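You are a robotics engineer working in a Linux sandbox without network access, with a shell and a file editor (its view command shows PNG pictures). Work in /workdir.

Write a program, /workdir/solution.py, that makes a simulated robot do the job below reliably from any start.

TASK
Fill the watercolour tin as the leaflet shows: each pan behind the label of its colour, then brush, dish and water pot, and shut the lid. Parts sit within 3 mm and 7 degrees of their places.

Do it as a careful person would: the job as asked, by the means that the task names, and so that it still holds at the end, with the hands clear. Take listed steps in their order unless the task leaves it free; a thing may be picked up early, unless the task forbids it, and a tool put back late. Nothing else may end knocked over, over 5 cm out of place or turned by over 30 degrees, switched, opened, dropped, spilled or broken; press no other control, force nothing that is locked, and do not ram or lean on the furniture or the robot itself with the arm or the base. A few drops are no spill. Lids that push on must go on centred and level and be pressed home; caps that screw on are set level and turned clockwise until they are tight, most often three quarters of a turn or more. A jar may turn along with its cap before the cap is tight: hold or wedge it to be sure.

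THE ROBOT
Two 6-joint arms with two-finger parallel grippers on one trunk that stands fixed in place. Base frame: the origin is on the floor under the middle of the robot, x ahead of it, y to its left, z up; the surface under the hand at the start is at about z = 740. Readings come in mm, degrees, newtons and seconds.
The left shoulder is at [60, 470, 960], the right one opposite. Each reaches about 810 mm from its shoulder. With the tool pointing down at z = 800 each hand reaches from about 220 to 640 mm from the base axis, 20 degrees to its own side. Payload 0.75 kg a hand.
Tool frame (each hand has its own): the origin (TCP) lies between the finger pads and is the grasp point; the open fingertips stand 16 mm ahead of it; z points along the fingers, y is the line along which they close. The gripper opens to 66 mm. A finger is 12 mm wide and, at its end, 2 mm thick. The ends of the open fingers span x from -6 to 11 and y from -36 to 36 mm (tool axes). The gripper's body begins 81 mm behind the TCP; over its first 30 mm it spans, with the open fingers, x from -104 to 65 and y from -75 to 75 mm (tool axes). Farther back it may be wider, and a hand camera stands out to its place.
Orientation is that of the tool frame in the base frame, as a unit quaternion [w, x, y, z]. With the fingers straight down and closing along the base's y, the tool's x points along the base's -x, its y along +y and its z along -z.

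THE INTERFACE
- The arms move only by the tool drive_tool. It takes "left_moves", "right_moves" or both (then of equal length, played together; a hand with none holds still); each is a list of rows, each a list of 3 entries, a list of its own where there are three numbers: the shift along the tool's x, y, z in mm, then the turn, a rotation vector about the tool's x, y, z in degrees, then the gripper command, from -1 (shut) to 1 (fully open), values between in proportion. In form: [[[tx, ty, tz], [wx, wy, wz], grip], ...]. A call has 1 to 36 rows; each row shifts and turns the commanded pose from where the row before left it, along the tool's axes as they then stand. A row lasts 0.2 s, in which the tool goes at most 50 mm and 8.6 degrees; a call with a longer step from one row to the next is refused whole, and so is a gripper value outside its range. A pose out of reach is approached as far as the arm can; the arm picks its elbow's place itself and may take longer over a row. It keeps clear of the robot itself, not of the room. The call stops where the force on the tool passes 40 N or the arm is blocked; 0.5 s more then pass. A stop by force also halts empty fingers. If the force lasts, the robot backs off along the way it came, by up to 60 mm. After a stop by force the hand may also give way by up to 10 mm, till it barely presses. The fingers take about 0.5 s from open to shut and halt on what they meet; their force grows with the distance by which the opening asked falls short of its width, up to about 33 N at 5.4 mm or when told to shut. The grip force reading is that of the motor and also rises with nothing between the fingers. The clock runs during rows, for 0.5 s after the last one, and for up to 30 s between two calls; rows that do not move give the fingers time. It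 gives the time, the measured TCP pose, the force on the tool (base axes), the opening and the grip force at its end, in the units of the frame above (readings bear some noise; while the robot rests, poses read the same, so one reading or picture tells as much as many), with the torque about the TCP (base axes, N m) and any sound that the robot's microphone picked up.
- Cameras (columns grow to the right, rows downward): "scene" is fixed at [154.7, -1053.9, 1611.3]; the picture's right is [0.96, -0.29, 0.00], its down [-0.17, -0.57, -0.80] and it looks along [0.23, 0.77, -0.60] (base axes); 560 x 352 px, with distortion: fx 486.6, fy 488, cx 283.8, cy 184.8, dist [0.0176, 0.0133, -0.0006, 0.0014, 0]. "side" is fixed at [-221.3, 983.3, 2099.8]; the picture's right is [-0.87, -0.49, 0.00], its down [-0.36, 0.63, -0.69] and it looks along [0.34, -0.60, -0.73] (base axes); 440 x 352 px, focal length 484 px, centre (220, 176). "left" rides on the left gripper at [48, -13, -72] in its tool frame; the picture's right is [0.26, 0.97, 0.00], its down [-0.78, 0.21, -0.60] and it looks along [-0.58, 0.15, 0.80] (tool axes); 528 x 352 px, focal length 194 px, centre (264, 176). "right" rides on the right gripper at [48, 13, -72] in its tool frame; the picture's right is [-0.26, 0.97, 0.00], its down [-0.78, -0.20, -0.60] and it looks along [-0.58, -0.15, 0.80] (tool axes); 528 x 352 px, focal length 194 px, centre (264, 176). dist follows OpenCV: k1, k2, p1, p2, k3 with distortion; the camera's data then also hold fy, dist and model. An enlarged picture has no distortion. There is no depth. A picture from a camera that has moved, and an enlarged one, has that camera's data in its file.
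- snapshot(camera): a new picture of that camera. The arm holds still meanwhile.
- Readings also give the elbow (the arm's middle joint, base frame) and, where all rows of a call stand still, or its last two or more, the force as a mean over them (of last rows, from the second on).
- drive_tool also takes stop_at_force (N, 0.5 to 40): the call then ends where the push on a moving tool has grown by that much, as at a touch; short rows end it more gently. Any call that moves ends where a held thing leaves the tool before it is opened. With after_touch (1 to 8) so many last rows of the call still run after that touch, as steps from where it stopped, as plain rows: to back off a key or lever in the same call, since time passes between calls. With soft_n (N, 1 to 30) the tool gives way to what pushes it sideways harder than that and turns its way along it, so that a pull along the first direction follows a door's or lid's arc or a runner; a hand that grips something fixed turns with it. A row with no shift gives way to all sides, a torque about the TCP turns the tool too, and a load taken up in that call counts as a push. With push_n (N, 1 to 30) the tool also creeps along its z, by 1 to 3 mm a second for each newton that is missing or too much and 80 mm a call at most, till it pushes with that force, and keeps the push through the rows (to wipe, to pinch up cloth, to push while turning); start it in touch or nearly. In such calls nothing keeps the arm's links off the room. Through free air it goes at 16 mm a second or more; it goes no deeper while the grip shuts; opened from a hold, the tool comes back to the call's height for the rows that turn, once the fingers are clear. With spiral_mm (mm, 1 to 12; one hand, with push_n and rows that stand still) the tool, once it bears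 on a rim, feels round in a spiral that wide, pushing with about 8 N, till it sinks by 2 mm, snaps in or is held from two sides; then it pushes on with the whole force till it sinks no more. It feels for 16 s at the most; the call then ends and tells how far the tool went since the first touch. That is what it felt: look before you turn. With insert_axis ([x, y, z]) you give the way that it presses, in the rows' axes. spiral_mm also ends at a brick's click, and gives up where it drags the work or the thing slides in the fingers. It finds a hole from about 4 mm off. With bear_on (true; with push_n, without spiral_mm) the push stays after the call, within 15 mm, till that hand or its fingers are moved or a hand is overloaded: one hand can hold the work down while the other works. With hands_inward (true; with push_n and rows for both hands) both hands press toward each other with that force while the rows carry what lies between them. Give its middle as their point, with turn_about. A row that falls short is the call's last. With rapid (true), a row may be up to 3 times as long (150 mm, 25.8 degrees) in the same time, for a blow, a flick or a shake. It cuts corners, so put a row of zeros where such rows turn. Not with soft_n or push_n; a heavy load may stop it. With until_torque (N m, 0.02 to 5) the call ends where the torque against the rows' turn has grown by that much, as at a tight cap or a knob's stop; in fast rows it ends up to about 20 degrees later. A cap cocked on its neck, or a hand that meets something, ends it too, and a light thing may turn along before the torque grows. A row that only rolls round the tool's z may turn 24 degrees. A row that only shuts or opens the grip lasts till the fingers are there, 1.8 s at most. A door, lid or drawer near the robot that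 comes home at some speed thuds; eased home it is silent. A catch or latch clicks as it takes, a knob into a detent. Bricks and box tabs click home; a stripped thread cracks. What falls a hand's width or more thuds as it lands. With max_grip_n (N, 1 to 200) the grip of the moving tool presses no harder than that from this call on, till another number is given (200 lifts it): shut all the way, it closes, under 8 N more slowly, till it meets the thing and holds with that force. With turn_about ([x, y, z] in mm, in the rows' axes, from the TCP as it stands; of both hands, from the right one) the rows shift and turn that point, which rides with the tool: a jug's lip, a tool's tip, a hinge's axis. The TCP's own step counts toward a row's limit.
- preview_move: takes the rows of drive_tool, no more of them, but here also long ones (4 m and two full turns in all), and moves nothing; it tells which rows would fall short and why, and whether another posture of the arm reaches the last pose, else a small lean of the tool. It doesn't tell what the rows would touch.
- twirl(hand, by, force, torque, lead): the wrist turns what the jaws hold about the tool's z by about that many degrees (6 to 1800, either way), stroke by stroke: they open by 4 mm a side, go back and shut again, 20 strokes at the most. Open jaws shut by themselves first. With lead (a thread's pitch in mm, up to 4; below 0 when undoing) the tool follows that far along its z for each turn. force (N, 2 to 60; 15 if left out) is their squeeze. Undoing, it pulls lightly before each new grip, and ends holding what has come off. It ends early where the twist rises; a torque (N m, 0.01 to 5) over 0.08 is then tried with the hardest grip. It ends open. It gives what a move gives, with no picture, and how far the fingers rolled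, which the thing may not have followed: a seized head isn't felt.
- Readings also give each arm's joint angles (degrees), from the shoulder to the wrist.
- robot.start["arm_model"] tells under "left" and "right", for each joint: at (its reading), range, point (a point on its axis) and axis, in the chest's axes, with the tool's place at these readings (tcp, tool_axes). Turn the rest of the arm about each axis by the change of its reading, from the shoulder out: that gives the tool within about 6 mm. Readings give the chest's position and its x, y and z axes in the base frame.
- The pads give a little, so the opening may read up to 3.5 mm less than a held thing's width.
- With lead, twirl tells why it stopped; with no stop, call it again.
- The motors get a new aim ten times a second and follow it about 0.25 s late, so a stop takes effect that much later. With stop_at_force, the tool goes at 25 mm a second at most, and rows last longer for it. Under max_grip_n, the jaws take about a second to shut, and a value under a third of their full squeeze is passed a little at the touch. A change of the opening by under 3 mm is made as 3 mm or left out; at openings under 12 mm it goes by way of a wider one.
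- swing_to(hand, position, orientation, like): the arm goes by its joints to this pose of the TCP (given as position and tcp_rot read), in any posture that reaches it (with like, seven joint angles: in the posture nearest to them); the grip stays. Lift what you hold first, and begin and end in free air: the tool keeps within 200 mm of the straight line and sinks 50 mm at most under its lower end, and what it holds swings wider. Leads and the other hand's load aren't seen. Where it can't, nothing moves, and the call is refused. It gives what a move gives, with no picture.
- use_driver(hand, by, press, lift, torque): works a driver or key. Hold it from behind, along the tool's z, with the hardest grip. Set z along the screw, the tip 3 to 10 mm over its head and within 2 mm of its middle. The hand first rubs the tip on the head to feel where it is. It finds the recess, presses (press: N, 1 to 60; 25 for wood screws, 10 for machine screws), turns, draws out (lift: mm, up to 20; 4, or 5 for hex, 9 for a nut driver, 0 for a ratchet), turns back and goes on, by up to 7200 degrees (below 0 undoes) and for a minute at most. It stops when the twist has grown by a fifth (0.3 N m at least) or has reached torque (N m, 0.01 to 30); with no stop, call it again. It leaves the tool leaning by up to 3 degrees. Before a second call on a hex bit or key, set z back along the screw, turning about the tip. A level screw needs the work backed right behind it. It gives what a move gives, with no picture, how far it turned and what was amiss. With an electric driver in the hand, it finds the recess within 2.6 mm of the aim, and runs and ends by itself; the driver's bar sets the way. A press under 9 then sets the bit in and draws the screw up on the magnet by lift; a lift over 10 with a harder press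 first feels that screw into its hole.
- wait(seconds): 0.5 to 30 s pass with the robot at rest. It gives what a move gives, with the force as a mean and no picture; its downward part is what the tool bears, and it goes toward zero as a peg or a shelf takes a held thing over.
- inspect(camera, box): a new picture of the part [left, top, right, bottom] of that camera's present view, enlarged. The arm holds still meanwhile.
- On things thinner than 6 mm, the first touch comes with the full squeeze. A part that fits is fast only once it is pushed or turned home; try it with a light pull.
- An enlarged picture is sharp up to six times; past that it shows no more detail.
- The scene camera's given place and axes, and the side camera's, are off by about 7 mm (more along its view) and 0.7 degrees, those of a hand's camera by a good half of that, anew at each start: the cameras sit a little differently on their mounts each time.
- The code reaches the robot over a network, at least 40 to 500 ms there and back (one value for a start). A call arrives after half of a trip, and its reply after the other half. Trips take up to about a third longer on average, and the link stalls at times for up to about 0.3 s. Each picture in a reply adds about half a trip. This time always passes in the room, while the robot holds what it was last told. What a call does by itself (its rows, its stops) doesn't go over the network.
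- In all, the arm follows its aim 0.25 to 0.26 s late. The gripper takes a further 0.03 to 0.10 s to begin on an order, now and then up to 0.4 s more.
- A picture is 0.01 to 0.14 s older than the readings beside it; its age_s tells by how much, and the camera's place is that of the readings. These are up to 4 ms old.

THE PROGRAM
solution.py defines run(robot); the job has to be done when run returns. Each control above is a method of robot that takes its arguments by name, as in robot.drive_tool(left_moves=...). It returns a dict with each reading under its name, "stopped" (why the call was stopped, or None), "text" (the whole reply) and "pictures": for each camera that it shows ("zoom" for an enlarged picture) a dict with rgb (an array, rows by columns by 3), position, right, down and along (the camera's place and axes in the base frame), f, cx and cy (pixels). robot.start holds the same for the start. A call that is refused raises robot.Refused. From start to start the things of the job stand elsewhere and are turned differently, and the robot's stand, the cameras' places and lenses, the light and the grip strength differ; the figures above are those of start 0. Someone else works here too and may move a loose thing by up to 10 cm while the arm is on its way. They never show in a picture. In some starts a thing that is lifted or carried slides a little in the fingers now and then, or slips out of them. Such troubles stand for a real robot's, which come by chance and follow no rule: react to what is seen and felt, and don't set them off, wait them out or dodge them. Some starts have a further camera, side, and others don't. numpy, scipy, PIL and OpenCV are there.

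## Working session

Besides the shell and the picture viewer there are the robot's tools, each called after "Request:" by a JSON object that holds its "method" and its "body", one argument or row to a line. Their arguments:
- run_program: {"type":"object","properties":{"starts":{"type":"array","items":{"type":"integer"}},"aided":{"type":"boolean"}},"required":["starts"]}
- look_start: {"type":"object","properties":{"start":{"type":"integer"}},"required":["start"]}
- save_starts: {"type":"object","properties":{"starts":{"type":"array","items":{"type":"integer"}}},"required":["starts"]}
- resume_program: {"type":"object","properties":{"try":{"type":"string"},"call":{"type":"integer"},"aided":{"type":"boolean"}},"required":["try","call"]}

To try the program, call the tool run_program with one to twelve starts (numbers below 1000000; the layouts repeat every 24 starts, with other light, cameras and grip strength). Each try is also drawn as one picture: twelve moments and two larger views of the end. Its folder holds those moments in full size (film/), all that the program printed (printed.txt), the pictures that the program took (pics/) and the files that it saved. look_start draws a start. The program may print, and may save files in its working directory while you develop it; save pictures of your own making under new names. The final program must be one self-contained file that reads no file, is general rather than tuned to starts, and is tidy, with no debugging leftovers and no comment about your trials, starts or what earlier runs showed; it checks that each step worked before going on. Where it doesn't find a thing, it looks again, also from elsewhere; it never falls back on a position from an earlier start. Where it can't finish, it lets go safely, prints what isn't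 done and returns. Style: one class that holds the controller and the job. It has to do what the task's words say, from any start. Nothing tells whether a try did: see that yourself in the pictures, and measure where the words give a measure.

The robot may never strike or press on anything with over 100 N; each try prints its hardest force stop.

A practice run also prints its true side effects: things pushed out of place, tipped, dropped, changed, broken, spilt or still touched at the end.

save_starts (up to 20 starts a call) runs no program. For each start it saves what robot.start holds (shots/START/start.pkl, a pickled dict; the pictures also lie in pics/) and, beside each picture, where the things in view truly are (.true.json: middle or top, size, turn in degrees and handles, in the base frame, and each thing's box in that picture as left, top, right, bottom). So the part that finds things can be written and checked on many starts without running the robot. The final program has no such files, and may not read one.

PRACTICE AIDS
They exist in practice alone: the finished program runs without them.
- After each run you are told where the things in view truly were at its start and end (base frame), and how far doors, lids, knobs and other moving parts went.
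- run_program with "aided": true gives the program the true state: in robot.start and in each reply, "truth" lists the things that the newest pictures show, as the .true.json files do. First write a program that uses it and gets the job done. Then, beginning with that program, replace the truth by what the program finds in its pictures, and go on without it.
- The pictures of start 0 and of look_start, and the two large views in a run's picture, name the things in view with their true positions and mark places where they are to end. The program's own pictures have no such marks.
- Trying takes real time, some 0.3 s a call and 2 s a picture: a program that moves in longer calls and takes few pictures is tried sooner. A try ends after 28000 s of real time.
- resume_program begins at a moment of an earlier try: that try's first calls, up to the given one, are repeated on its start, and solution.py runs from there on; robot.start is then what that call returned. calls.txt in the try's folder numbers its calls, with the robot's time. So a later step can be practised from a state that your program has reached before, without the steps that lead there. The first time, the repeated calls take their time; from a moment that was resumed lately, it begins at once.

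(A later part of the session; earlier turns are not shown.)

```bash
cd /workdir; sed -n 420,800p job.py
```

```text
    def hinge(self, angle):
        return self.tin @ frame(HINGE, turn([-angle, 0, 0]))

    def lid(self, angle):
        """The middle of the lid's outer face."""
        return self.hinge(angle) @ frame([0, -LID_SIZE[1] / 2, LID_SIZE[2]])

    @staticmethod
    def hull(hand, opening):
        finger = FINGER + [0, opening / 2, 0]
        return carry(hand, np.vstack([finger, finger * [1, -1, 1], BODY]))

    def travel(self, arm, goal):
        """Goes to a pose as low as the open lid allows, so that a part that slips has not far to fall."""
        self.engage(arm)
        start = self.hand(arm)
        spin = self.hand(arm, (arm.joints + self.joints_for(arm, goal)) / 2)[:3, :3]
        enough, routes = np.clip(self.room_by_lid(arm, goal) - 1, 8, 25), []
        for height, detour in ((0, 0), (0, 60), (50, 0), (50, 60), (110, 0), (150, 60)):
            first, last = (raised(pose, max(TRAVEL + height - pose[2, 3], 0)) for pose in (start, goal))
            middle = frame((first + last)[:3, 3] / 2 - detour * self.tin[:3, 1], spin)
            route = [self.within_reach(arm, pose) for pose in (first, middle, last)] + [goal]
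            room = min(self.room_by_lid(arm, pose) for a, b in zip(route[:2], route[1:]) for pose in between(a, b, 15))
            routes.append((min(room, enough), -len(routes), route))
        self.move(arm, *max(routes)[2])

    def room_by_lid(self, arm, hand):
        points = self.hull(hand, arm.opening)
        if arm.part:
            points = np.vstack([points, carry(hand @ arm.hold, corners(*arm.part.kind.size))])
        return distance_to_box(points, self.lid(self.lid_angle), LID_SIZE)

    def engage(self, arm):
        for other in self.arms:
            if other is not arm and not other.parked:
                self.park(other)
        self.arm, arm.parked = arm, False

    def park(self, arm):
        self.arm = arm
        start, goal = self.hand(arm), frame([330, 450 * arm.side, 960], pointing_down(0))
        first = self.within_reach(arm, raised(start, max(900 - start[2, 3], 0)))
        spin = self.hand(arm, (arm.joints + self.joints_for(arm, goal)) / 2)[:3, :3]
        self.move(arm, first, self.within_reach(arm, frame((first + goal)[:3, 3] / 2, spin)), goal)
        arm.parked = True

    def nearest_arm(self, place):
        return min(self.arms, key=lambda arm: norm(place - arm.points[1]))

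    # Pictures

    def look(self, arm, points=None, zoom=2.):
        if points is None:
            picture = self.robot.snapshot(camera=arm.name)['pictures'][arm.name]
        else:
            whole = self.robot.start['pictures'][arm.name]
            size = np.array(whole['rgb'].shape[1::-1])
            seen = carry(inv(self.hand(arm) @ arm.eye), points)
            pixels = seen[:, :2] / seen[:, 2:] * whole['f']
            middle = (pixels.min(0) + pixels.max(0) + size) / 2
            corner = np.clip(middle - size / zoom / 2, 0, size - size / zoom)
            box = np.r_[corner, corner + size / zoom].round().astype(int).tolist()
            picture = self.robot.inspect(camera=arm.name, box=box)['pictures']['zoom']
        hand = self.hand(arm)
        return SimpleNamespace(rgb=picture['rgb'], f=picture['f'], centre=np.array([picture['cx'], picture['cy']]),
                               hand=hand, camera=hand @ arm.eye, opening=arm.opening, white=arm.white)

    def look_at(self, arm, kind, pose, zoom=2.):
        return self.look(arm, carry(pose, corners(*kind.size)), 1.4 if kind is BRUSH else zoom)

    def look_from_above(self, arm, target, distance, yaw, zoom=None, least_lean=0):
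        sight = arm.eye[:3, :3] @ [0, -.55, 1]
        axis = np.cross(target - arm.points[1], [0, 0, 1])
        for lean in range(least_lean, 52, 3):
            rotation = turn(lean * axis / norm(axis)) @ pointing_down(yaw)
            pose = frame(target - rotation @ (arm.eye[:3, 3] + distance * sight / norm(sight)), rotation)
            if self.reaches(arm, pose, REACH - 10) and self.room_by_lid(arm, pose) > 15:
                self.engage(arm)
                if not arm.part:
                    arm.grip = 1.
                self.travel(arm, pose)
                return self.look(arm, [target] if zoom else None, zoom)
        return None

    @staticmethod
    def project(view, poses, points):
        poses = inv(view.camera) @ poses
        seen = np.asarray(points, float) @ np.swapaxes(poses[..., :3, :3], -1, -2) + poses[..., None, :3, 3]
        return seen[..., :2] / np.maximum(seen[..., 2:], 1) * view.f + view.centre

    def hidden(self, view, solids=(), holding=False):
        """The part of a picture that the fingers and the given solids cover."""
        solids, y = list(solids), view.opening / 2
        for s in (-1, 1):
            if not holding or s * carry(inv(view.hand), view.camera[:3, 3])[1] > y:
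                solids += [(view.hand, (np.array(block) + [0, y, 0]) * [1, s, 1]) for block in FINGER_BLOCKS]
        mask = np.zeros(view.rgb.shape[:2], 'u1')
        for pose, points in solids:
            outline = cv2.convexHull(self.project(view, pose, points).clip(-9999, 9999).astype('i4'))
            cv2.fillConvexPoly(mask, outline, 1)
        return mask > 0

    @staticmethod
    def tone(view, kind=PAN):
        return cv2.GaussianBlur(kind.tone(view.rgb).astype('f4'), (0, 0), .7)

    def colours_at(self, view, pose, points):
        image = (view.rgb * 200. / view.white).astype('f4')
        image[self.hidden(view)] = np.nan
        return sample(image, self.project(view, pose, points))

    def colour_of(self, view, kind, pose):
        """The colour of a part where it has least glare, or None if too little of it shows."""
        seen = self.colours_at(view, pose, kind.patch)
        seen = seen[np.isfinite(seen).all(1)]
        if len(seen) < len(kind.patch) / 3:
            return None
        return np.median(seen[np.argsort(seen.min(1))[:len(seen) // 2]], 0)

    def in_sight(self, view, mask, pose, edges):
        return edges[sample(mask.astype('f4'), self.project(view, pose, edges[:, :3])) == 0]

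    def find_edges(self, view, image, pose, edges, reach):
        at, ahead, aside = (self.project(view, pose, edges[:, :3] + .1 * d) for d in (0, edges[:, 3:6], edges[:, 6:]))
        along = (ahead - at) / (norm(ahead - at, axis=1)[:, None] + 1e-9)
        normal = along[:, ::-1] * [-1, 1]
        normal *= np.sign(((aside - at) * normal).sum(1))[:, None]
        steps = np.arange(-reach - 1.5, reach + 1.6, .5)
        across = at[:, None] + steps[:, None] * normal[:, None]
        profile = sum(sample(image, across + k * along[:, None]) for k in (-1.5, -.5, .5, 1.5)) / 4
        seen = np.isfinite(profile).all(1)
        profile = np.nan_to_num(profile)
        rise = profile[:, 4:] - profile[:, :-4]
        contrast = (rise / ((profile[:, 4:] + profile[:, :-4]) / 2 + 10))[:, 1:-1]
        peak = (rise[:, 1:-1] >= rise[:, :-2]) & (rise[:, 1:-1] > rise[:, 2:]) & (contrast > .035)
        score = peak * np.sqrt(contrast.clip(0, .35)) * np.exp(-.5 * (steps[3:-3] / reach) ** 2)
        best, rows = score.argmax(1), np.arange(len(edges))
        a, b, c = (rise[rows, best + k] for k in range(3))
        shift = steps[best + 3] + .25 * (a - c) / np.minimum(a - 2 * b + c, -1e-6)
        return at + shift[:, None] * normal, normal, seen & (score[rows, best] > 0)

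    def fit(self, view, image, guess, start, edges, reaches, spread):
        """Lays an edge model on a picture. Returns its pose and how many, and what share, of its points fit."""
        if len(edges) < 12:
            return start, 0, 0.
        x = np.r_[turn_of(inv(guess) @ start), (inv(guess) @ start)[:3, 3]]
        for reach in reaches:
            at, normal, found = self.find_edges(view, image, guess @ frames(x[None])[0], edges, reach)
            for _ in range(8):
                pixels = self.project(view, guess @ frames(x + .01 * np.eye(7, 6, -1)), edges[found, :3])
                misses, *nudged = ((pixels - at[found]) * normal[found]).sum(2)
                slopes = (nudged - misses) / .01
                weighted = slopes / (1 + (misses / max(reach / 5, .4)) ** 2)
                x -= np.linalg.solve(weighted @ slopes.T + np.diag(spread ** -2.), weighted @ misses + x / spread ** 2)
        hits = int((np.abs(misses) < 1.3).sum())
        return guess @ frames(x[None])[0], hits, hits / len(edges)

    def contrast(self, view, image, poses, edges, width):
        bright, dark = (sample(image, self.project(view, poses, edges[:, :3] + s * width * edges[:, 6:]))
                        for s in (1, -1))
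        return np.nan_to_num(np.log((bright + 10) / (dark + 10)).clip(-.4, .4)).mean(1)

    def search(self, score, pose, spread, count, pull=0.):
        """The best scoring pose around a guess, with a pull toward it; spread gives three turns and three shifts."""
        xs = self.random.normal(size=(count, 6)) * spread
        xs[0] = 0
        for k in range(9):
            scores = np.concatenate([score(pose @ frames(xs[i:i + 4000])) for i in range(0, len(xs), 4000)])
            scores = scores - pull * ((xs / np.maximum(spread, .01)) ** 2).sum(1)
            best = xs[np.argsort(-scores)[:25]]
            noise = self.random.normal(size=(400, 6)) * np.minimum(spread, [4, 4, 4, 10, 10, 10]) * .5 * .72 ** k
            xs = np.vstack([best, best[self.random.integers(0, 25, 400)] + noise])
        return pose @ frames(best)[0], scores.max()

    def match(self, view, kind, guess, spread, pivot=None, guide=slice(None)):
        """The pose of a part near a guess and the share of its edges that fit. A held part turns about the pivot."""
        image, mask = self.tone(view, kind), self.hidden(view, holding=pivot is not None)
        spread = np.array(spread) * (kind.free if pivot is None else 1) + .01
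        pivot = guess if pivot is None else pivot
        edges = carry_edges(inv(pivot) @ guess, kind.edges(carry(inv(guess), view.camera[:3, 3])))
        masked = np.where(mask, np.nan, image)
        pose, _ = self.search(lambda poses: self.contrast(view, masked, poses, edges[guide], .6), pivot, spread,
                              int(2000 + 200 * spread[3] ** 2))
        pose, hits, share = self.fit(view, image, pivot, pose, self.in_sight(view, mask, pose, edges), (4, 3, 2),
                                     spread / 3)
        return pose @ inv(pivot) @ guess, share * (hits >= 40)

    def see_part(self, view, kind, least, enough, *trials):
        """The pose of a part by the best of several matches, each with a handicap, or None if none fits."""
        best = least, None
        for handicap, *trial in trials:
            if best[0] < enough:
                pose, share = self.match(view, kind, *trial)
                best = max(best, (share - handicap, pose), key=lambda fit: fit[0])
        return best[1]

    def see_seat(self, view, part):
        """The pose of a part at its slot, or None, and how much better it shows as home than as caught on the rim."""
        kind, slot, mask = part.kind, self.tin @ part.slot, self.hidden(view)
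        image, depth, play = self.tone(view, kind), kind.size[2] - kind.seat, 4 if kind is POT else 1.2
        masked, edges = np.where(mask, np.nan, image), kind.edges(carry(inv(slot), view.camera[:3, 3]))
        rests = [(np.eye(4), [.4, .4, .7, .7, .7, .5]), (frame([0, 0, depth]), [.5, .5, 2, play, play, .5])]
        for side in ALL_TURNS if kind is POT else QUARTER_TURNS:
            slope = turn([0, -np.degrees(depth / (self.width(kind, side @ QUARTER_TURNS[2]) - 3)), 0])
            rests.append((side @ frame([1.5, 0, depth / 2], slope) @ inv(side), [1, 1, 1.5, 1.3, 1.3, .5]))
        home, *others = (self.search(lambda poses: self.contrast(view, masked, poses, edges, .6), slot @ rest,
                                     np.array(spread), int(1000 * max(spread)), .004) for rest, spread in rests)
        caught = max(others, key=lambda fit: fit[1])
        margin = home[1] - caught[1] + .025 * (kind is POT)
        pose, least = (home[0], .58) if margin > -.015 else (caught[0], .72)
        _, hits, share = self.fit(view, image, pose, pose, self.in_sight(view, mask, pose, edges), (2,), np.full(6, .2))
        colour = self.colour_of(view, kind, pose)
        there = (hits >= 40 and share > least and colour is not None and colour_misfit(colour, part) < 30
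                 and np.ptp(colour) > min(np.ptp(part.paint) - 9, 7))
        return pose if there else None, margin

    def bristles(self, view, pose):
        """How clearly the step from ferrule to bristles shows, which alone tells the ends of the brush apart."""
        edges = brush_edges(carry(inv(pose), view.camera[:3, 3]))[-30:]
        return self.contrast(view, np.where(self.hidden(view), np.nan, self.tone(view, BRUSH)), pose[None], edges, 3)[0]

    def paint_match(self, view, image, poses, paint):
        seen = sample(image, self.project(view, poses, paint[:, :3]))
        valid, wanted = np.isfinite(seen[..., :1]), chroma(paint[:, 3:] + 25)
        count = valid.sum(1, keepdims=True) + 1e-3
        seen = np.nan_to_num(seen)
        a = (seen - seen.sum(1, keepdims=True) / count) * valid
        b = (wanted - (wanted * valid).sum(1, keepdims=True) / count) * valid
        match = (a * b).sum((1, 2)) / np.sqrt((a * a).sum((1, 2)) * (b * b).sum((1, 2)) + 9)
        return match * (count[:, 0, 0] / len(wanted)) ** .1

    def tin_edges(self, view, tin, solids):
        """The edges of the tin, and of the pans in it, that a picture shows."""
        seated = [part for part in self.parts if part.seated]
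        covered = [*solids] + [(tin @ part.slot, corners(*part.kind.size[:2], part.kind.seat)) for part in seated]
        low = np.vstack([TIN_EDGES, wall_edges(carry(inv(tin), view.camera[:3, 3]))])
        rims = np.vstack([low[:0]] + [carry_edges(part.rest, RIM[part.name != 'white'][::2]) for part in seated
                                      if part.kind is PAN])
        masks = [cv2.dilate(self.hidden(view, things).astype('u1'), np.ones((5, 5))) for things in (covered, solids)]
        return np.vstack([self.in_sight(view, mask, tin, edges) for mask, edges in zip(masks, (low, rims))])

    def see_tin(self, view, tilt, yaw, shift, height, solids=()):
        """The pose of the tin, by the colours of its labels and then by its edges, or None if it is not there."""
        paint = np.vstack([TIN_PAINT] + [[[*point, *part.paint] for point in carry(part.slot, part.kind.patch[::4])]
                                         for part in self.parts if part.seated and part.kind is PAN])
        image, colours = self.tone(view), chroma(cv2.GaussianBlur(view.rgb, (0, 0), 1))
        colours[self.hidden(view, solids)] = np.nan
        below = carry(inv(self.tin), carry(view.camera, [0, 0, 60])) * [1, 0, 0] + [0, -20, 0]
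        pivot = frame(below.clip(-100, 100))
        guess = level([*carry(self.tin, pivot[:3, 3])[:2], INSERT], yaw_of(self.tin))
        rough, match = self.search(lambda poses: self.paint_match(view, colours, poses @ inv(pivot), paint), guess,
                                   np.array([tilt, tilt, yaw, shift, shift, height]), int(2500 + 10 * shift ** 2))

        def edges_at(pose):
            return carry_edges(inv(pivot), self.tin_edges(view, pose @ inv(pivot), solids))

        starts = []
        for start in (guess, rough):
            edges = edges_at(start)
            if len(edges) >= 30:
                edges = edges[::1 + len(edges) // 200]
                starts += [start, self.search(lambda poses: self.contrast(view, image, poses, edges, 1), start,
                                              np.array([tilt / 3, tilt / 3, 1.5, 3, 3, height / 2]), 4000)[0]]
        best = 0, None
        for start in starts:
            edges = edges_at(start)
            pose, hits, share = self.fit(view, image, guess, start, edges, (5, 3, 2),
                                         np.array([tilt, tilt, 25, 50, 50, height]) / 3)
            painted, away = self.paint_match(view, colours, pose[None] @ inv(pivot), paint), gap(pose, guess)[0]
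            if hits >= 30 and (share > .55 and painted > max(.6, .8 * match) or share > .8 and away < 6 and match < .8):
                score = share + 2 * self.contrast(view, image, pose[None], edges, 1)[0]
                best = max(best, (score - .02 * min(away / shift, 3) ** 2, pose @ inv(pivot)), key=lambda fit: fit[0])
        return best[1]

    def see_lid(self, view):
        """How far the lid stands open, by how far its white inner side reaches; leaning forward, that is shaded."""
        for angle in range(LID_OPEN, 80, -10):
            seen = self.colours_at(view, self.hinge(angle), lattice(range(-100, 101, 20), range(-146, -40, 8), (10,)))
            if (seen.min(1) > 140).sum() > 5 * (seen.min(1) <= 140).sum():
                return angle
        return LID_RAISED

    def see_face(self, view):
        """The pose of the hinge by the picture on the lid, or None if that does not show."""
        colours = chroma(cv2.GaussianBlur(view.rgb, (0, 0), 1))
        colours[self.hidden(view)] = np.nan
        best = .8, None
        for angle in (0, 25, 45):
            hinge = frame(HINGE, turn([-angle, 0, 0]))
            tin, match = self.search(lambda poses: self.paint_match(view, colours, poses @ hinge, LID_PAINT),
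                                     level([*self.tin[:2, 3], INSERT], yaw_of(self.tin)),
                                     np.array([0, 0, 9, 40, 40, 0]), 20000)
            pose = tin @ hinge
            for reaches in ((10, 7, 5), (5, 3, 2)):
                edges = self.in_sight(view, self.hidden(view), pose, face_edges(carry(inv(pose), view.camera[:3, 3])))
                pose, _, share = self.fit(view, self.tone(view, POT), tin @ hinge, pose, edges, reaches,
                                          np.array([10, .3, 5, 15, 15, 15]))
            best = max(best, (share * (match > .7), pose), key=lambda fit: fit[0])
        return best[1]

    def candidates(self, view, kind, middle, count):
        """The places in a picture where the outline of a kind of part fits best, with their scores."""
        steps = np.arange(-220., 221)
        grid = np.stack([*np.meshgrid(middle[0] + steps, middle[1] + steps), np.full((441, 441), kind.top)], -1)
        image = np.where(self.hidden(view), np.nan, np.log(self.tone(view, kind) + 10))
        slopes = np.nan_to_num(np.gradient(sample(image, self.project(view, np.eye(4), grid))))
        slopes /= np.hypot(norm(slopes, axis=0), .06)
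        best, yaws = np.zeros(grid.shape[:2]), np.zeros(grid.shape[:2])
        edges, half = kind.edges(np.array([0, 0, 300.])), int(kind.size[0] * .6)
        for yaw in range(0, kind.period, 3):
            spin = turn([0, 0, yaw])
            columns, rows = (edges[:, :3] @ spin.T + half).round().astype(int).T[:2]
            kernels = np.zeros((2, 2 * half + 1, 2 * half + 1), 'f4')
            np.add.at(kernels, (slice(None), rows, columns), (edges[:, 6:] @ spin.T).T[1::-1] / len(edges))
            score = sum(cv2.filter2D(slope, -1, kernel) for slope, kernel in zip(slopes, kernels))
            yaws[score > best], best = yaw, np.maximum(best, score)
        for _ in range(count):
            row, column = np.unravel_index(best.argmax(), best.shape)
            yield level(grid[row, column], yaws[row, column]), best[row, column]
            cv2.circle(best, (int(column), int(row)), int(kind.size[0] / 2), 0, -1)

    # Calibration

    def calibrate_eye(self, arm):
        """Finds where the hand's camera sits by the fingertips that it shows."""
        view = self.look(arm, [self.hand(arm)[:3, 3]], 2.2)
        image, y = self.tone(view, POT), arm.opening / 2 - .26
        edges = np.vstack([edge for s in (-1, 1) for edge in (
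            line([4.94, s * y, 0], [-4.94, s * y, 0], [0, -.7 * s, .7], 14),
            line([4.94, s * (y + 2), 0], [7.7, s * (y + 8.1), -14], [1, 0, .3], 14),
            line([-4.94, s * y, 0], [-9.84, s * (y + 1.33), -14], [-.5, -.85 * s, 0], 14))])
        pose, _ = self.search(lambda poses: self.contrast(view, image, poses, edges[::2], 1.2), view.hand,
                              np.array([0, 0, 0, 7, 7, 7]), 20000)
        pose, hits, _ = self.fit(view, image, view.hand, pose, edges, (6, 4, 3, 2), np.array([.2, .2, .2, 25, 25, 25]))
        return hits, inv(pose) @ view.camera

    def calibrate_joints(self, arm, sightings):
        """Finds the errors of the joint readings that make all sightings agree on one level tin."""
        def misses(x):
            tin, out = level([x[6], x[7], INSERT + x[9]], x[8]), [x[:6] / 3.5, [x[9] / .5]]
            for joints, seen in sightings:
                pose = self.forward(arm, joints + x[:6])[0] @ TIPS
                error = inv(tin) @ pose @ seen
                out += [error[:3, 3], turn_of(error) / .3, (pose - self.forward(arm, joints)[0] @ TIPS)[:3, 3] / 12]
            return np.concatenate(out)

        tin = self.hand(arm, sightings[-1][0]) @ sightings[-1][1]
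        x = least_squares(misses, np.r_[arm.offset, tin[:2, 3], yaw_of(tin), 0], loss='soft_l1').x
        arm.offset, self.tin = x[:6], level([x[6], x[7], INSERT], x[8])

    def grey_of(self, view, tin):
        """How the camera shows the neutral insert."""
        strip = lattice(range(-120, 121, 20), (20, 30), (0,))
        return np.nanmedian(self.colours_at(view, tin, strip), 0) * view.white / 200

    def calibrate(self, arm):
        eyes = []
        for x, y in ((410, 0), (410, 130), (330, 260), (330, -60)):
            if max((hits for hits, _ in eyes), default=0) < 70:
                self.look_from_above(arm, np.array([x, y * arm.side, INSERT]), 330, 0)
                eyes.append(self.calibrate_eye(arm))
        hits, arm.eye = max(eyes, key=lambda eye: eye[0])
        if hits < 50:
            raise Trouble('the %s camera does not show the fingertips' % arm.name)
        for _ in range(3):
            view = self.survey_tin(arm)
            sightings = [(arm.joints, inv(view.hand) @ self.tin)]
            greys = [self.grey_of(view, self.tin)]
            self.calibrate_joints(arm, sightings)
            for x, distance, yaw, lean in ((60, 200, 90, 0), (10, 170, 90, 28), (60, 180, 45, 0)):
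                view = self.look_from_above(arm, carry(self.tin, [-x * arm.side, -25, 0]), distance, -yaw * arm.side,
                                            least_lean=lean)
                if view:
                    tin = self.see_tin(view, 2, 3, 10, 6)
                    if tin is None or gap(tin, self.tin)[0] > 25:
                        break
                    sightings.append((arm.joints, inv(view.hand) @ tin))
                    greys.append(self.grey_of(view, tin))
                    self.calibrate_joints(arm, sightings)
            else:
                arm.white = np.nanmedian(greys, 0)
```

```bash
cd /workdir; sed -n 800,1140p job.py
```

```text
                arm.white = np.nanmedian(greys, 0)
                return
        raise Trouble('the tin does not keep still')

    def prepare(self):
        """Calibrates both arms, makes them agree on where the tin stands and finds the parts beside it."""
        tins = []
        for arm in self.arms[::-1]:
            arm.base = np.eye(4)
            self.calibrate(arm)
            tins.append(self.tin)
        for arm in self.arms[::-1] * 3:
            self.survey_tin(arm)
            seen = level([*self.tin[:2, 3], INSERT], yaw_of(self.tin))
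            if gap(seen, tins[-2])[0] < 7:
                arm.base, self.tin = tins[-1] @ inv(seen), tins[-1]
                break
            tins.append(seen)
        self.survey_tin(arm)
        for side, x in product((arm.side, -arm.side), (390, 530)):
            self.scan_at(x, self.tin[1, 3] + 305 * side)
        self.ready = True

    # Finding things

    def survey_tin(self, arm):
        """Finds the tin from high above, wherever it stands, and keeps the picture of the mat around it."""
        for x, y in ((0, 0), (90, 0), (0, 110), (0, -110), (-90, 0), (0, 220), (0, -220)):
            target = np.array([self.tin[0, 3] + x - 85, self.tin[1, 3] + y, INSERT])
            view = self.look_from_above(arm, target, 320, yaw_of(self.tin) + 90 - 15 * arm.side)
            hinge = self.see_face(view) if view and self.full else None
            if hinge is not None:
                self.lid_angle = -np.degrees(np.arctan2(hinge[2, 1], hinge[2, 2]))
                self.tin = level([*hinge[:2, 3], INSERT], yaw_of(hinge)) @ frame([0, -HINGE[1], 0])
                return view
            tin = self.see_tin(view, 2, 14, 60, 4, self.load(arm)) if view else None
            if tin is not None:
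                self.tin, self.surveyed, self.mat = tin, tin, view
                self.lid_angle = self.see_lid(view) if self.full else LID_OPEN
                return view
        raise Trouble('the tin is not to be seen')

    def load(self, arm):
        return [(self.hand(arm) @ arm.hold, corners(*arm.part.kind.size))] if arm.part else []

    def over_tin(self, place, margin=0):
        x, y, _ = carry(inv(self.tin), place)
        return abs(x) < 135 + margin and -83 - margin < y < 200

    @staticmethod
    def missed_at(part, pose):
        return any(gap(pose, miss)[0] < 18 for miss in part.misses)

    def may_lie_at(self, part, pose):
        """Wells and labels look much like parts, so the tin is searched only for a part that was lost over it."""
        return part.in_tin or not self.over_tin(pose[:3, 3])

    def empty_well(self, pose, colour):
        pose = inv(self.tin) @ pose
        nearest = min(norm(pose[:2, 3] - well) for well in WELLS.values())
        return nearest < 15 and abs(pose[1, 0]) < .15 and np.ptp(colour) < 12

    def scan(self, view, middle):
        """Notes the loose parts that a picture shows."""
        loose = [part for part in self.parts if not part.seated]
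        found = []
        for model, kind, count, least in ((PAN, PAN, 14, .42), (PALE_PAN, PAN, 20, .75), (DISH, DISH, 5, .72),
                                          (POT, POT, 4, .62), (BRUSH, BRUSH, 2, .62)):
            owners = [part for part in loose if part.kind is kind]
            for pose, score in self.candidates(view, model, middle, count) if owners else ():
                colour = self.colour_of(view, kind, pose) if score > least else None
                if colour is not None and not self.empty_well(pose, colour) and any(
                        colour_misfit(colour, part) < 21 and self.may_lie_at(part, pose) for part in owners):
                    found.append(SimpleNamespace(kind=kind, pose=pose, colour=colour, trust=1.2, doubt=20 - 20 * score))
        things, taken = [], [self.tin @ part.slot for part in self.parts if part.seated]
        for thing in sorted(found, key=lambda thing: thing.doubt):
            others = [other.pose for other in things] + taken * (thing.kind is not BRUSH)
            if all(norm((thing.pose - other)[:2, 3]) > 23 for other in others):
                things.append(thing)
        self.name_things(things)

    def name_things(self, things):
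        """Gives each loose part the thing, newly seen or known, that has its colour."""
        loose, things = [part for part in self.parts if not part.seated], list(things)
        for part in loose:
            if part.pose is not None:
                same = [thing for thing in things if thing.kind is part.kind and gap(thing.pose, part.pose)[0] < 22]
                for thing in same:
                    thing.colour = min(thing.colour, part.colour, key=np.min)
                if not same:
                    things.append(SimpleNamespace(kind=part.kind, pose=part.pose, colour=part.colour, trust=1, doubt=6))
        costs = np.full((len(loose), len(things) + len(loose)), 50.)
        for (i, part), (k, thing) in product(enumerate(loose), enumerate(things)):
            possible = thing.kind is part.kind and self.may_lie_at(part, thing.pose)
            costs[i, k] = (thing.trust * colour_misfit(thing.colour, part) + thing.doubt
                           + 12 * self.missed_at(part, thing.pose) + 99 * (not possible))
        for part, k in zip(loose, linear_sum_assignment(costs)[1]):
            part.pose, part.colour = (things[k].pose, things[k].colour) if k < len(things) else (None, None)

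    def scan_at(self, x, y, unrest=0.):
        """Scans a place; with unrest, from a viewpoint that is varied at random."""
        dx, dy, distance, yaw = unrest * self.random.uniform([-30, -30, -80, -15], [30, 30, 0, 45])
        target = np.array([x + dx, y + dy, BOARD])
        arm = self.nearest_arm(target)
        view = self.look_from_above(arm, target, 270 + distance, (yaw - 105) * arm.side, 1.5)
        if view:
            self.scan(view, target)

    def find(self, part):
        """Looks for a part, first around where it last was and then all over the table."""
        places = [(x, self.tin[1, 3] + y) for y in (305, -305, 200, -200, 420, -420, 90, -90) for x in (340, 540)]
        if part.last is not None:
            around = [(0, 0), (-70, 70), (70, -70), (70, 70), (-70, -70)]
            places = [part.last[:2] + shift for shift in around] + sorted(places, key=lambda p: norm(p - part.last[:2]))
        for x, y in places:
            self.scan_at(x, y, min(part.tries / 3, 1))
            if part.pose is not None and not self.missed_at(part, part.pose):
                return
        part.misses.clear()
        if part.pose is None:
            raise Trouble('it is not to be seen')

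    def lose(self, part, place, scatter=0):
        part.in_tin |= self.over_tin(place[:3, 3], scatter)
        part.pose, part.last, part.rest, part.seated, part.astray = None, place[:3, 3], None, False, True

    # Planning

    @staticmethod
    def width(kind, hold):
        return kind.size[1] if kind is POT or kind is BRUSH else float(np.abs(hold[1, :2]) @ kind.size[:2])

    @staticmethod
    def grasp(place, side, lean):
        return side @ raised(frame(place, pointing_down(0, lean)), 5 * np.sin(np.radians(lean)))

    def endwise(self, kind, hold):
        """Whether a pan is held by its ends, where a finger would lever its neighbour out of the tin."""
        return kind is PAN and self.width(kind, hold) > 40

    def strain(self, arm, hand):
        """How awkward a pose is: a hand works best upright, with its camera on the side of its shoulder."""
        wrist = self.wrist(arm, hand)
        if norm(wrist) > REACH + 2 * RESERVE:
            return np.inf
        tilt = tilt_of(hand)
        return tilt + 2 * max(tilt - 25, 0) + 4 * (1 + hand[:2, 0] @ wrist[:2] / norm(wrist[:2]))

    def effort(self, part, limit=REACH):
        """The least strain with which a hand could put a part in, had it taken it in the best way."""
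        grasps = [self.grasp(part.kind.grip, side, lean) for side, lean in product(part.kind.sides, LEANS)]
        hands = [self.tin @ part.slot @ grasp for grasp in grasps if not self.endwise(part.kind, inv(grasp))]
        options = sorted(product(self.arms, hands), key=lambda option: self.strain(*option))
        return next((self.strain(*option) for option in options if self.reaches(*option, limit)), np.inf)

    def crowding(self, arm, part, hand, opening):
        """How much a pose lacks reach, of which plans keep a reserve, and room for the fingers and the hand."""
        reserves = RESERVE * (np.arange(2) + (arm.part is part))
        stretch = next((cost for cost, reserve in zip((0, 70), reserves)
                        if self.reaches(arm, hand, REACH + reserve, 10 - .6 * reserve)), None)
        if stretch is None:
            return np.inf
        points = self.hull(hand, opening)
        boxes = [(self.tin @ pose, size) for pose, size in TIN_WALLS]
        boxes += [(self.tin @ other.slot if other.seated else other.pose, other.kind.size) for other in self.parts
                  if other is not part and (other.seated or other.pose is not None)]
        room = min(distance_to_box(points, *box) for box in boxes)
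        by_lid = distance_to_box(points, self.lid(LID_OPEN), LID_SIZE)
        return stretch + 8 * max(3 - room, 0) + 3 * max(14 - by_lid, 0)

    def free_spots(self, part):
        """Places on the bare mat in front of the tin where one hand can leave a part for the other, with costs."""
        length, width, height = part.kind.size
        ground = lattice(np.arange(-length / 2 - 6, length / 2 + 7, 4), np.linspace(-1, 1, 12) * (12 + width / 2),
                         (-height,))
        others = [other for other in self.parts if other is not part and other.pose is not None and not other.seated]
        finisher = min(self.arms, key=lambda arm: norm(
            carry(self.tin, part.slot[:3, 3] - [90 * arm.side, 0, 0]) - arm.points[1]))
        detour, spots = 25 + np.clip(1.3 * self.effort(part), 10, 170) + 40 * part.relays, []
        for x, y, yaw in product(range(-150, 151, 30), (-118, -134), (0, 30, -30, 60, -60)):
            spot = level([*carry(self.tin, [x, y, 0])[:2], TABLE + height], yaw_of(self.tin) + yaw)
            red, green, blue = self.colours_at(self.mat, spot, ground).T + 15
            taken = any(distance_to_box(carry(spot, ground), other.pose, other.kind.size) < 8 for other in others)
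            if np.mean(green > 1.08 * np.sqrt(red * blue)) > .97 and not taken:
                stretch = norm(spot[:2, 3] - finisher.points[1, :2])
                remote = .35 * max(stretch - 570, 0) + .15 * max(abs(x) - 120, 0) - .1 * (y + 118)
                spots.append((detour + remote + (yaw / 25) ** 2, spot))
        return spots

    def destination(self, arm, part, hold, spots, limit=np.inf, aside=False):
        """The best place to bring a part held like this: its cost, its pose and whether it is the part's slot."""
        options, reluctance = [], 1000 * aside + 50 * self.endwise(part.kind, hold)
        for cost, place, home in [(reluctance, self.tin @ part.slot, True)] + [(*spot, False) for spot in spots]:
            for alike in part.kind.alike if cost < limit else ():
                hand = place @ alike @ inv(hold)
                outside = max(abs(carry(inv(self.tin), carry(hand, arm.eye[:3, 3]))[0]) - 110, 0) if home else 0
                options.append((cost + self.strain(arm, hand) + .08 * outside, hand, place @ alike, home))
        best = limit, None, False
        for cost, hand, place, home in sorted(options, key=lambda option: option[0]):
            if cost < best[0]:
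                cost += self.crowding(arm, part, raised(hand, 2), self.width(part.kind, hold) + 8)
                best = min(best, (cost, place, home), key=lambda option: option[0])
        return best

    def plan(self, part, spots):
        """The best way to take a part: its cost, the arm, the hand's pose on the part and the fingers' opening."""
        kind, options = part.kind, []
        floor = INSERT + .5 if part.pose[2, 3] - kind.size[2] > TABLE + 4 else TABLE
        slacks = (7,) if self.over_tin(part.pose[:3, 3]) else (12, 7)
        for arm, side, lean, slack in product(self.arms, kind.sides, LEANS, slacks):
            grasp = self.grasp(kind.grip, side, lean)
            width, hand = self.width(kind, inv(grasp)), part.pose @ grasp
            blocked = sum(gap(hand, other)[0] < 20 and abs(hand[:3, 1] @ other[:3, 1]) > .9 for other in part.blocked)
            cost = (.3 * self.strain(arm, hand) + .6 * (width - kind.size[1]) + 2 * (slacks[0] - slack)
                    + 1.1 * abs(side[0, 3] - kind.sides[0][0, 3]) + 25 * blocked
                    + self.random.uniform(0, 8) * np.clip(part.tries - 3, 0, 4))
            options.append((cost, arm, grasp, width + slack))
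        best = 240, None, None, None
        for cost, arm, grasp, opening in sorted(options, key=lambda option: option[0]):
            if cost < best[0]:
                sunk = max(floor - self.hull(part.pose @ grasp, opening)[:, 2].min(), 0) * (kind is BRUSH)
                grasp = raised(grasp, sunk)
                cost += self.crowding(arm, part, part.pose @ grasp, opening) + 8 * sunk
                more, place, _ = self.destination(arm, part, inv(grasp), spots, best[0] - cost)
                if place is not None:
                    best = cost + more, arm, grasp, opening
        return best

    def mat_spots(self, arm, part):
        if gap(self.surveyed, self.tin)[0] > 25:
            self.survey_tin(arm)
        return self.free_spots(part)

    # Bringing the tin within reach

    def near_enough(self, limit):
        return self.tin[0, 3] < 440 or (all(part.seated or self.effort(part, limit) < np.inf for part in self.parts)
                                        and self.way_to_raise(LID_OPEN) and self.way_to_press(LID_RAISED))

    def bring_near(self):
        """Draws the tin a little nearer if it is hard to reach, and farther than that only if it must."""
        for _ in range(10):
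            away = gap(self.drawn_to, self.tin)[0]
            if self.near_enough(REACH if away > 25 else REACH + RESERVE):
                return
            self.draw_tin(np.clip(away, 14, 42))

    def draw_tin(self, distance):
        """Pulls the tin toward the robot by its front wall."""
        def cost(arm, grasp):
            hand = self.tin @ grasp
            return self.strain(arm, hand) + self.crowding(arm, None, hand, 14) + abs(grasp[0, 3]) / 4

        grasps = [frame([x, -78, 0]) @ self.grasp((0, 0, 2), side, lean)
                  for x, side, lean in product((-76, -25, 25, 76), HALF_TURNS, LEANS)]
        arm, grasp = min(product(self.arms, grasps), key=lambda option: cost(*option))
        if cost(arm, grasp) == np.inf:
            raise Trouble('no hand reaches the tin')
        self.engage(arm)
        arm.grip = 1.
        self.travel(arm, self.within_reach(arm, raised(self.tin @ grasp, 45)))
        tin = self.see_tin(self.look(arm), .6, 3, 9, 1.2)
        if tin is None or gap(tin, self.tin)[0] > 20:
            self.survey_tin(arm)
            return
        self.tin, arm.grip, pull = tin, 14 / 33 - 1, frame([-distance, 0, 0])
        self.ease(arm, raised(tin @ grasp, 10))
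        if self.lower(arm, tin @ grasp, 4, 0) > 2:
            raise Trouble('the fingers did not get down beside the wall of the tin')
        self.drawn_to = pull @ tin
        try:
            self.set_opening(arm, 0)
            self.move(arm, pull @ self.hand(arm), step=4)
        finally:
            self.set_opening(arm, 14)
        self.tin = self.drawn_to
        self.rise(arm, TRAVEL)
        self.survey_tin(arm)

    # Picking and placing

    def take(self, part):
        """Finds a part, makes sure of it from close by and grips it."""
        if part.pose is None:
            self.find(part)
        for _ in range(3):
            cost, arm, grasp, opening = self.plan(part, [])
            if cost > 35:
                cost, arm, grasp, opening = self.plan(part, self.mat_spots(self.arm, part))
            if arm is None:
                self.lose(part, part.pose)
                raise Trouble('no hand can take it')
            self.engage(arm)
            arm.grip, before = opening / 33 - 1, part.pose
            self.travel(arm, self.within_reach(arm, raised(part.pose @ grasp, 45)))
            self.confirm(arm, part, 6, 7, 4)
            if tilt_of(inv(before) @ part.pose) < 7:
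                break
        for _ in range(3):
            self.ease(arm, part.pose @ raised(grasp, 15))
            before = part.pose
            self.confirm(arm, part, 1, 1.5, 1)
            if gap(before, part.pose)[0] < 4:
                break
        self.ease(arm, part.pose @ grasp, .15)
        if self.lower(arm, part.pose @ grasp, np.inf, 0) > 3.5:
            part.blocked.append(part.pose @ grasp)
            self.lose(part, part.pose)
            raise Trouble('the fingers did not get down beside it')
        error = inv(self.hand(arm)) @ part.pose @ grasp
        arm.hold = frame(error[:3, 3] * [1, 0, 1], turn(turn_of(error) * [0, 1, 0])) @ inv(grasp)
        arm.part, part.last = part, part.pose[:3, 3]
        self.set_opening(arm, 0)
        self.check_grip(arm)
        return arm

    def fetch(self, part):
        arm = self.take(part)
        self.move(arm, self.within_reach(arm, raised(self.hand(arm), 30)), step=12)
        self.see_hold(arm)

    def slide(self, part):
        """Shifts the brush along its groove."""
        shift = (part.slot - part.rest)[0, 3] - .5
        arm = self.take(part)
        goal = raised(frame(shift * self.tin[:3, 0]) @ self.hand(arm), 1.5)
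        for _ in range(3):
            if norm(self.ease(arm, goal)[:2]) < 1:
                break
        self.let_go(arm)
        self.verify(part)

    def see_loose(self, view, part, yaw, shift, height):
        """The pose of a loose part, or None. One that has gone astray may lie aslant."""
        kind, flat = part.kind, level(part.pose[:3, 3], yaw_of(part.pose))
        tilt = .3 + min(tilt_of(part.pose), 14 if part.astray else 2)
        trials = [(0, part.pose, [tilt, tilt, yaw, shift, shift, height]),
                  (.03, raised(flat, TABLE + kind.size[2] - flat[2, 3]), [.3, .3, 8, 9, 9, 2]),
                  (.12, part.pose, [6, 6, 8, 9, 9, 5])]
        if part.astray and kind is not BRUSH:
            trials += [(.12, flat @ slant, [14, 14, 10, 7, 7, 6]) for slant in SLANTS]
```

```bash
cd /workdir; sed -n 1140,1450p job.py
```

```text
            trials += [(.12, flat @ slant, [14, 14, 10, 7, 7, 6]) for slant in SLANTS]
        pose = self.see_part(view, kind, .56, .96 if kind is BRUSH else .85 if part.astray else .6, *trials)
        return None if pose is None or self.over_tin(pose[:3, 3]) and pose[2, 3] < INSERT + kind.seat - 4 else pose

    def confirm(self, arm, part, *spread):
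        """Measures a loose part from close by and checks its colour, and which way round it lies."""
        kind, view = part.kind, self.look_at(arm, part.kind, part.pose)
        pose = self.see_loose(view, part, *spread)
        if pose is None:
            part.misses.append(part.pose)
            self.lose(part, part.pose if part.last is None else frame(part.last))
            raise Trouble('it is not where it was')
        part.pose, colour = pose, self.colour_of(view, kind, pose)
        if kind is BRUSH and self.bristles(view, pose @ REVERSED) > max(self.bristles(view, pose), 0) + .12:
            part.pose = pose @ REVERSED
            raise Trouble('it lies the other way round')
        if colour is not None and kind is PAN:
            self.name_things([SimpleNamespace(kind=PAN, pose=pose, colour=colour, trust=1.6, doubt=0)])
            if part.pose is not pose:
                raise Trouble('the pan that was taken for it has another colour')

    def check_grip(self, arm):
        if abs(arm.opening + 1 - self.width(arm.part.kind, arm.hold)) > 4:
            raise Trouble('it is not properly in the fingers')

    def see_hold(self, arm):
        """Follows the held part if it has clearly slid or turned between the fingers."""
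        self.check_grip(arm)
        kind, hand = arm.part.kind, self.hand(arm)
        guess, loose = hand @ arm.hold, [.5, 8, .5, 4, .3, 4]
        pose = self.see_part(self.look_at(arm, kind, guess), kind, .5, .8, (0, guess, [.1, .3, .1, .2, .1, .2], hand),
                             (.1, guess, [.1, .3, .1, 4, .1, .2], hand), (.15, guess, loose, hand),
                             (.15, guess, loose, hand, slice(-64, None)))
        if pose is not None:
            arm.hold = inv(hand) @ pose

    def see_both(self, arm, shift):
        """Measures the held part and the tin. Returns how far the tin is from where it was thought."""
        self.see_hold(arm)
        tin = self.see_tin(self.look(arm), .6, shift / 3, shift, 1.2, self.load(arm))
        if tin is None:
            self.survey_tin(arm)
            return np.inf
        moved, self.tin = norm(carry(tin, arm.part.slot[:3, 3]) - carry(self.tin, arm.part.slot[:3, 3])), tin
        return moved

    def deliver(self, arm, aside=False):
        """Brings the held part home, or aside to where it can be taken anew if this hand cannot."""
        part = arm.part
        for _ in range(5):
            cost, place, home = self.destination(arm, part, arm.hold, [], aside=aside)
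            if cost > 35:
                cost, place, home = self.destination(arm, part, arm.hold, self.mat_spots(arm, part), aside=aside)
            if place is None:
                return self.put_back(arm)
            alike = inv(part.slot) @ inv(self.tin) @ place
            over = inv(self.tin) @ place
            over[1:3, 3] = -35 if home else -70, part.kind.size[2] + 32
            self.travel(arm, self.within_reach(arm, self.tin @ over @ inv(arm.hold)))
            if self.see_both(arm, 9) > 20:
                continue
            if not home:
                return self.set_down(arm, place)
            if self.insert(arm, alike):
                self.let_go(arm)
                return self.verify(part, arm)
        raise Trouble('it could not be brought to its place')

    def insert(self, arm, alike):
        """Presses the held part into its slot, or holds the brush just over it, as its groove would catch a fingertip.
        Returns False if the tin has gone."""
        part = arm.part
        depth = part.kind.size[2] - part.kind.seat

        def goal(height, shift=(0, 0)):
            return self.tin @ frame([*shift, height]) @ part.slot @ alike @ inv(arm.hold)

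        self.move(arm, self.within_reach(arm, goal(depth + 22)))
        for shift in ((0, 0), (0, 0), (1.3, 0), (-1.3, 0), (0, 1.2), (0, -1.2)):
            for _ in range(3):
                self.ease(arm, goal(depth + 11, shift))
                moved = self.see_both(arm, 3)
                if moved > 20:
                    return False
                if moved < 3:
                    break
            stop = max(-self.hull(inv(self.tin) @ goal(0), arm.opening + 8)[:, 2].min(), 0)
            last = stop + 1.2 if part.kind is BRUSH else -3.5
            if self.lower(arm, goal(0, shift), depth + 1, last) < max(min(stop + 2, 5), last + 3):
                return True
            self.move(arm, self.within_reach(arm, goal(depth + 20)), step=8)
        raise Trouble('it does not go into its slot')

    def let_go(self, arm):
        part, hand = arm.part, self.hand(arm)
        arm.part, part.pose, part.last = None, hand @ arm.hold, (hand @ arm.hold)[:3, 3]
        for slack, height in ((8, 15), (2, 25)):
            self.set_opening(arm, self.width(part.kind, arm.hold) + slack)
            self.move(arm, self.within_reach(arm, raised(hand, height)), step=5)
            if (self.hand(arm) - hand)[2, 3] > 4:
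                arm.grip = 1.
                return self.move(arm, self.within_reach(arm, raised(hand, 38)), step=12)
        raise Trouble('a finger is caught')

    def set_down(self, arm, place):
        part = arm.part
        self.move(arm, self.within_reach(arm, raised(place @ inv(arm.hold), 35)), raised(place @ inv(arm.hold), 15))
        self.ease(arm, raised(place @ inv(arm.hold), -2.5), 0)
        self.let_go(arm)
        part.pose, part.relays = level([*part.pose[:2, 3], place[2, 3]], yaw_of(part.pose)), part.relays + 1
        self.confirm(arm, part, 2, 3, 2)

    def put_back(self, arm):
        self.travel(arm, self.within_reach(arm, raised(arm.part.pose @ inv(arm.hold), 45)))
        self.set_down(arm, arm.part.pose)

    def see_slot(self, part, arm):
        """Yields pictures of a slot in which the tin was measured; the first from where an arm stands, if one is
        given. How high a part rests shows only at a slant, and how far along the brush lies only from its side."""
        brush, outline = part.kind is BRUSH, corners(*part.kind.size[:2], part.kind.seat + 2)
        for yaw in (90, 60, 120):
            place = carry(self.tin, part.slot[:3, 3] + brush * np.array([5, -30, 0]))
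            if arm and not brush:
                view = self.look_at(arm, part.kind, self.tin @ part.slot, 1.5)
            else:
                arm = self.nearest_arm(place)
                yaw, lean = (yaw_of(self.tin) + yaw, 0) if brush else (-yaw * arm.side, 21)
                view = self.look_from_above(arm, place, 165, yaw, 1.5, lean)
            tin = self.see_tin(view, .6, 1.5, 4, 1.2, [(self.tin @ part.slot, outline)]) if view else None
            if tin is None:
                self.survey_tin(arm)
            else:
                self.tin = tin
                yield view
            arm = None

    def verify(self, part, arm=None):
        """Looks whether a part is home, and once more from elsewhere if that is in doubt."""
        length, margins, part.seated, part.rest = 2.3 if part.seated else 1.8, [], False, None
        part.in_tin, part.colour = True, np.array(part.paint)
        for view in self.see_slot(part, arm):
            if part.kind is BRUSH:
                part.pose = self.see_part(view, BRUSH, .58, 1, (0, self.tin @ part.slot, [4, 4, 2, 6, 2, 2.5]))
                if part.pose is not None and self.bristles(view, part.pose) > .1:
                    part.rest = inv(self.tin) @ part.pose
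                    part.seated = self.in_groove(part, length)
                    return
                continue
            pose, margin = self.see_seat(view, part)
            if pose is not None:
                if not margins or abs(margin) > abs(margins[0]):
                    part.rest = inv(self.tin) @ pose
                margins.append(margin)
                part.pose, part.seated = self.tin @ part.rest, sum(margins) > (-.025 if margins[1:] else .01)
                if part.seated or margins[1:]:
                    return
        self.lose(part, self.tin @ part.slot)

    @staticmethod
    def in_groove(brush, length):
        """Whether the brush rests level in its groove, no farther off along it than a given length."""
        error = inv(brush.slot) @ brush.rest
        return norm(error[:2, 3] / [length, 2.3]) < 1 and error[2, 3] < 2.2 and tilt_of(error) < 4.5

    # The lid

    def fork(self, arm, style, angle, behind=0, away=0):
        """A hand that comes in from its own side and has the lid's edge between its open fingers."""
        radius, lean, yaw = style
        place = carry(frame(HINGE, turn([-angle, 0, 0])), [(max(yaw - 8, 0) * .4 - 112) * arm.side, -radius, 0])
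        rotation = pointing_down(90 - (90 - yaw) * arm.side, lean)
        return self.tin @ frame(place + [0, behind, 0], rotation) @ frame([0, 0, -away])

    def way_to_raise(self, start):
        poses = (start, 23, 70), (start, 23), (95,), (58,), (58, 8, 60)
        return next(((arm, style) for style, arm in product(FORKS, self.arms)
                     if all(self.reaches(arm, self.fork(arm, style, *pose), REACH + 10, 4) for pose in poses)), None)

    def raise_lid(self):
        """Swings the lid over its hinge, to where it can be pushed down from above."""
        start = self.lid_angle if self.lid_angle > LID_RAISED else LID_OPEN
        way = self.way_to_raise(start)
        if way is None:
            raise Trouble('no hand reaches it')
        arm, style = way
        if arm is not self.arm:
            self.survey_tin(arm)
        self.travel(arm, self.fork(arm, style, start, 23, 70))
        self.move(arm, self.fork(arm, style, start, 23), step=10)
        self.move(arm, *[self.fork(arm, style, angle) for angle in [*np.arange(start - 2, 60, -5), 58]])
        self.move(arm, self.fork(arm, style, 58, 8), self.fork(arm, style, 58, 8, 60), step=8)
        self.lid_angle = LID_RAISED
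        self.rise(arm, OVER_LID)

    def on_lid(self, arm, angle, above, lean):
        """A hand with its shut fingertips over the lid's outer face: near the catch when that is shut, and the
        farther to its own side the more it stands open."""
        place = carry(inv(self.tin) @ self.lid(angle), [-(10 + 1.2 * angle) * arm.side, -52, above])
        return self.tin @ frame(place, pointing_down(90 - 70 * arm.side, lean))

    def way_to_press(self, start):
        arms, poses = sorted(self.arms, key=lambda arm: arm is not self.arm), ((start, 30), (start / 2, 0), (0, 0))
        return next(((arm, lean) for lean, arm in product(range(10, 61, 5), arms)
                     if all(self.reaches(arm, self.on_lid(arm, *pose, lean)) for pose in poses)), None)

    def press_lid(self):
        """Pushes the lid down and presses it home, and feels whether it has come all the way."""
        start = max(self.lid_angle, 4)
        way = self.way_to_press(start)
        if way is None:
            raise Trouble('no hand reaches it')
        arm, lean = way
        self.engage(arm)
        arm.grip, behind = -1., self.on_lid(arm, start, 30, lean)
        self.travel(arm, self.within_reach(arm, raised(behind, 50)))
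        self.move(arm, behind, step=10)
        self.move(arm, *[self.on_lid(arm, angle, 0, lean) for angle in np.arange(start + 4, 4, -4)], step=10)
        for depth in range(-6, 16, 3):
            height = self.ease(arm, self.on_lid(arm, 0, -depth, lean), 0, brief=True)[2] - depth
            if height + depth > 11:
                break
        self.lid_angle, self.pressed = 0, -6 < height < 1.5
        self.rise(arm, TRAVEL + 30)

    def close_lid(self):
        expected = self.lid_angle
        self.survey_tin(self.arm)
        if self.lid_angle > LID_RAISED or self.lid_angle == LID_RAISED and expected == 0:
            self.raise_lid()
        elif self.lid_angle > 3 or not self.pressed:
            self.press_lid()
        else:
            self.shut = True

    # Recovering

    def rise(self, arm, height):
        hand = self.hand(arm)
        self.move(arm, self.within_reach(arm, raised(hand, max(height - hand[2, 3], 5))), step=10)

    def back_off(self):
        """Gets the working arm free after a mishap and notes a part that it has lost."""
        arm = self.arm
        self.anchor(arm)
        part = arm.part
        if part and abs(arm.opening + 1 - self.width(part.kind, arm.hold)) > 4:
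            self.set_opening(arm, min(self.width(part.kind, arm.hold), 40) + 14 if arm.opening < 40 else 66)
            self.lose(part, self.hand(arm), 50)
            arm.part = None
        self.rise(arm, OVER_LID if self.full else TRAVEL + 5)

    def persist(self, name, step, done, attempts):
        """Repeats a step until it has worked."""
        for _ in range(attempts):
            try:
                if not done():
                    step()
            except (Trouble, self.robot.Refused) as trouble:
                print('%s: %s' % (name, trouble))
                try:
                    self.back_off()
                except (Trouble, self.robot.Refused):
                    self.anchor(self.arm)
        return done()

    # The job

    def install(self, part):
        part.tries += 1
        if self.arm.part:
            self.deliver(self.arm, aside=True)
        self.bring_near()
        if part.last is not None and self.over_tin(part.last, 20):
            self.verify(part)
        if part.seated:
            return
        if part.kind is BRUSH and part.rest is not None and self.in_groove(part, 25):
            self.slide(part)
        else:
            self.fetch(part)
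            self.deliver(self.arm)

    def review(self):
        """Makes sure that every part is still home."""
        for part in sorted(self.parts, key=lambda part: part.slot[0, 3] * self.arm.side):
            self.verify(part, self.arm)
        self.full = all(part.seated for part in self.parts)

    def fill(self):
        for part in self.parts:
            if not self.persist(part.name, lambda: self.install(part), lambda: part.seated, 14 - part.tries):
                return
        self.review()

    def run(self):
        for arm in self.arms:
            self.anchor(arm)
        if self.persist('finding the tin', self.prepare, lambda: self.ready, 3):
            if self.persist('filling', self.fill, lambda: self.full, 4):
                self.persist('lid', self.close_lid, lambda: self.shut, 10)
        self.persist('letting go', lambda: self.put_back(self.arm), lambda: not self.arm.part, 3)
        for arm in self.arms:
            self.persist('parking', lambda: self.park(arm), lambda: arm.parked, 2)
        missing = ', '.join(part.name for part in self.parts if not part.seated)
        print('Done.' if self.shut else 'Not done: the lid is not shut. Not in place: %s.' % (missing or 'nothing'))


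def run(robot):
    Job(robot).run()
```

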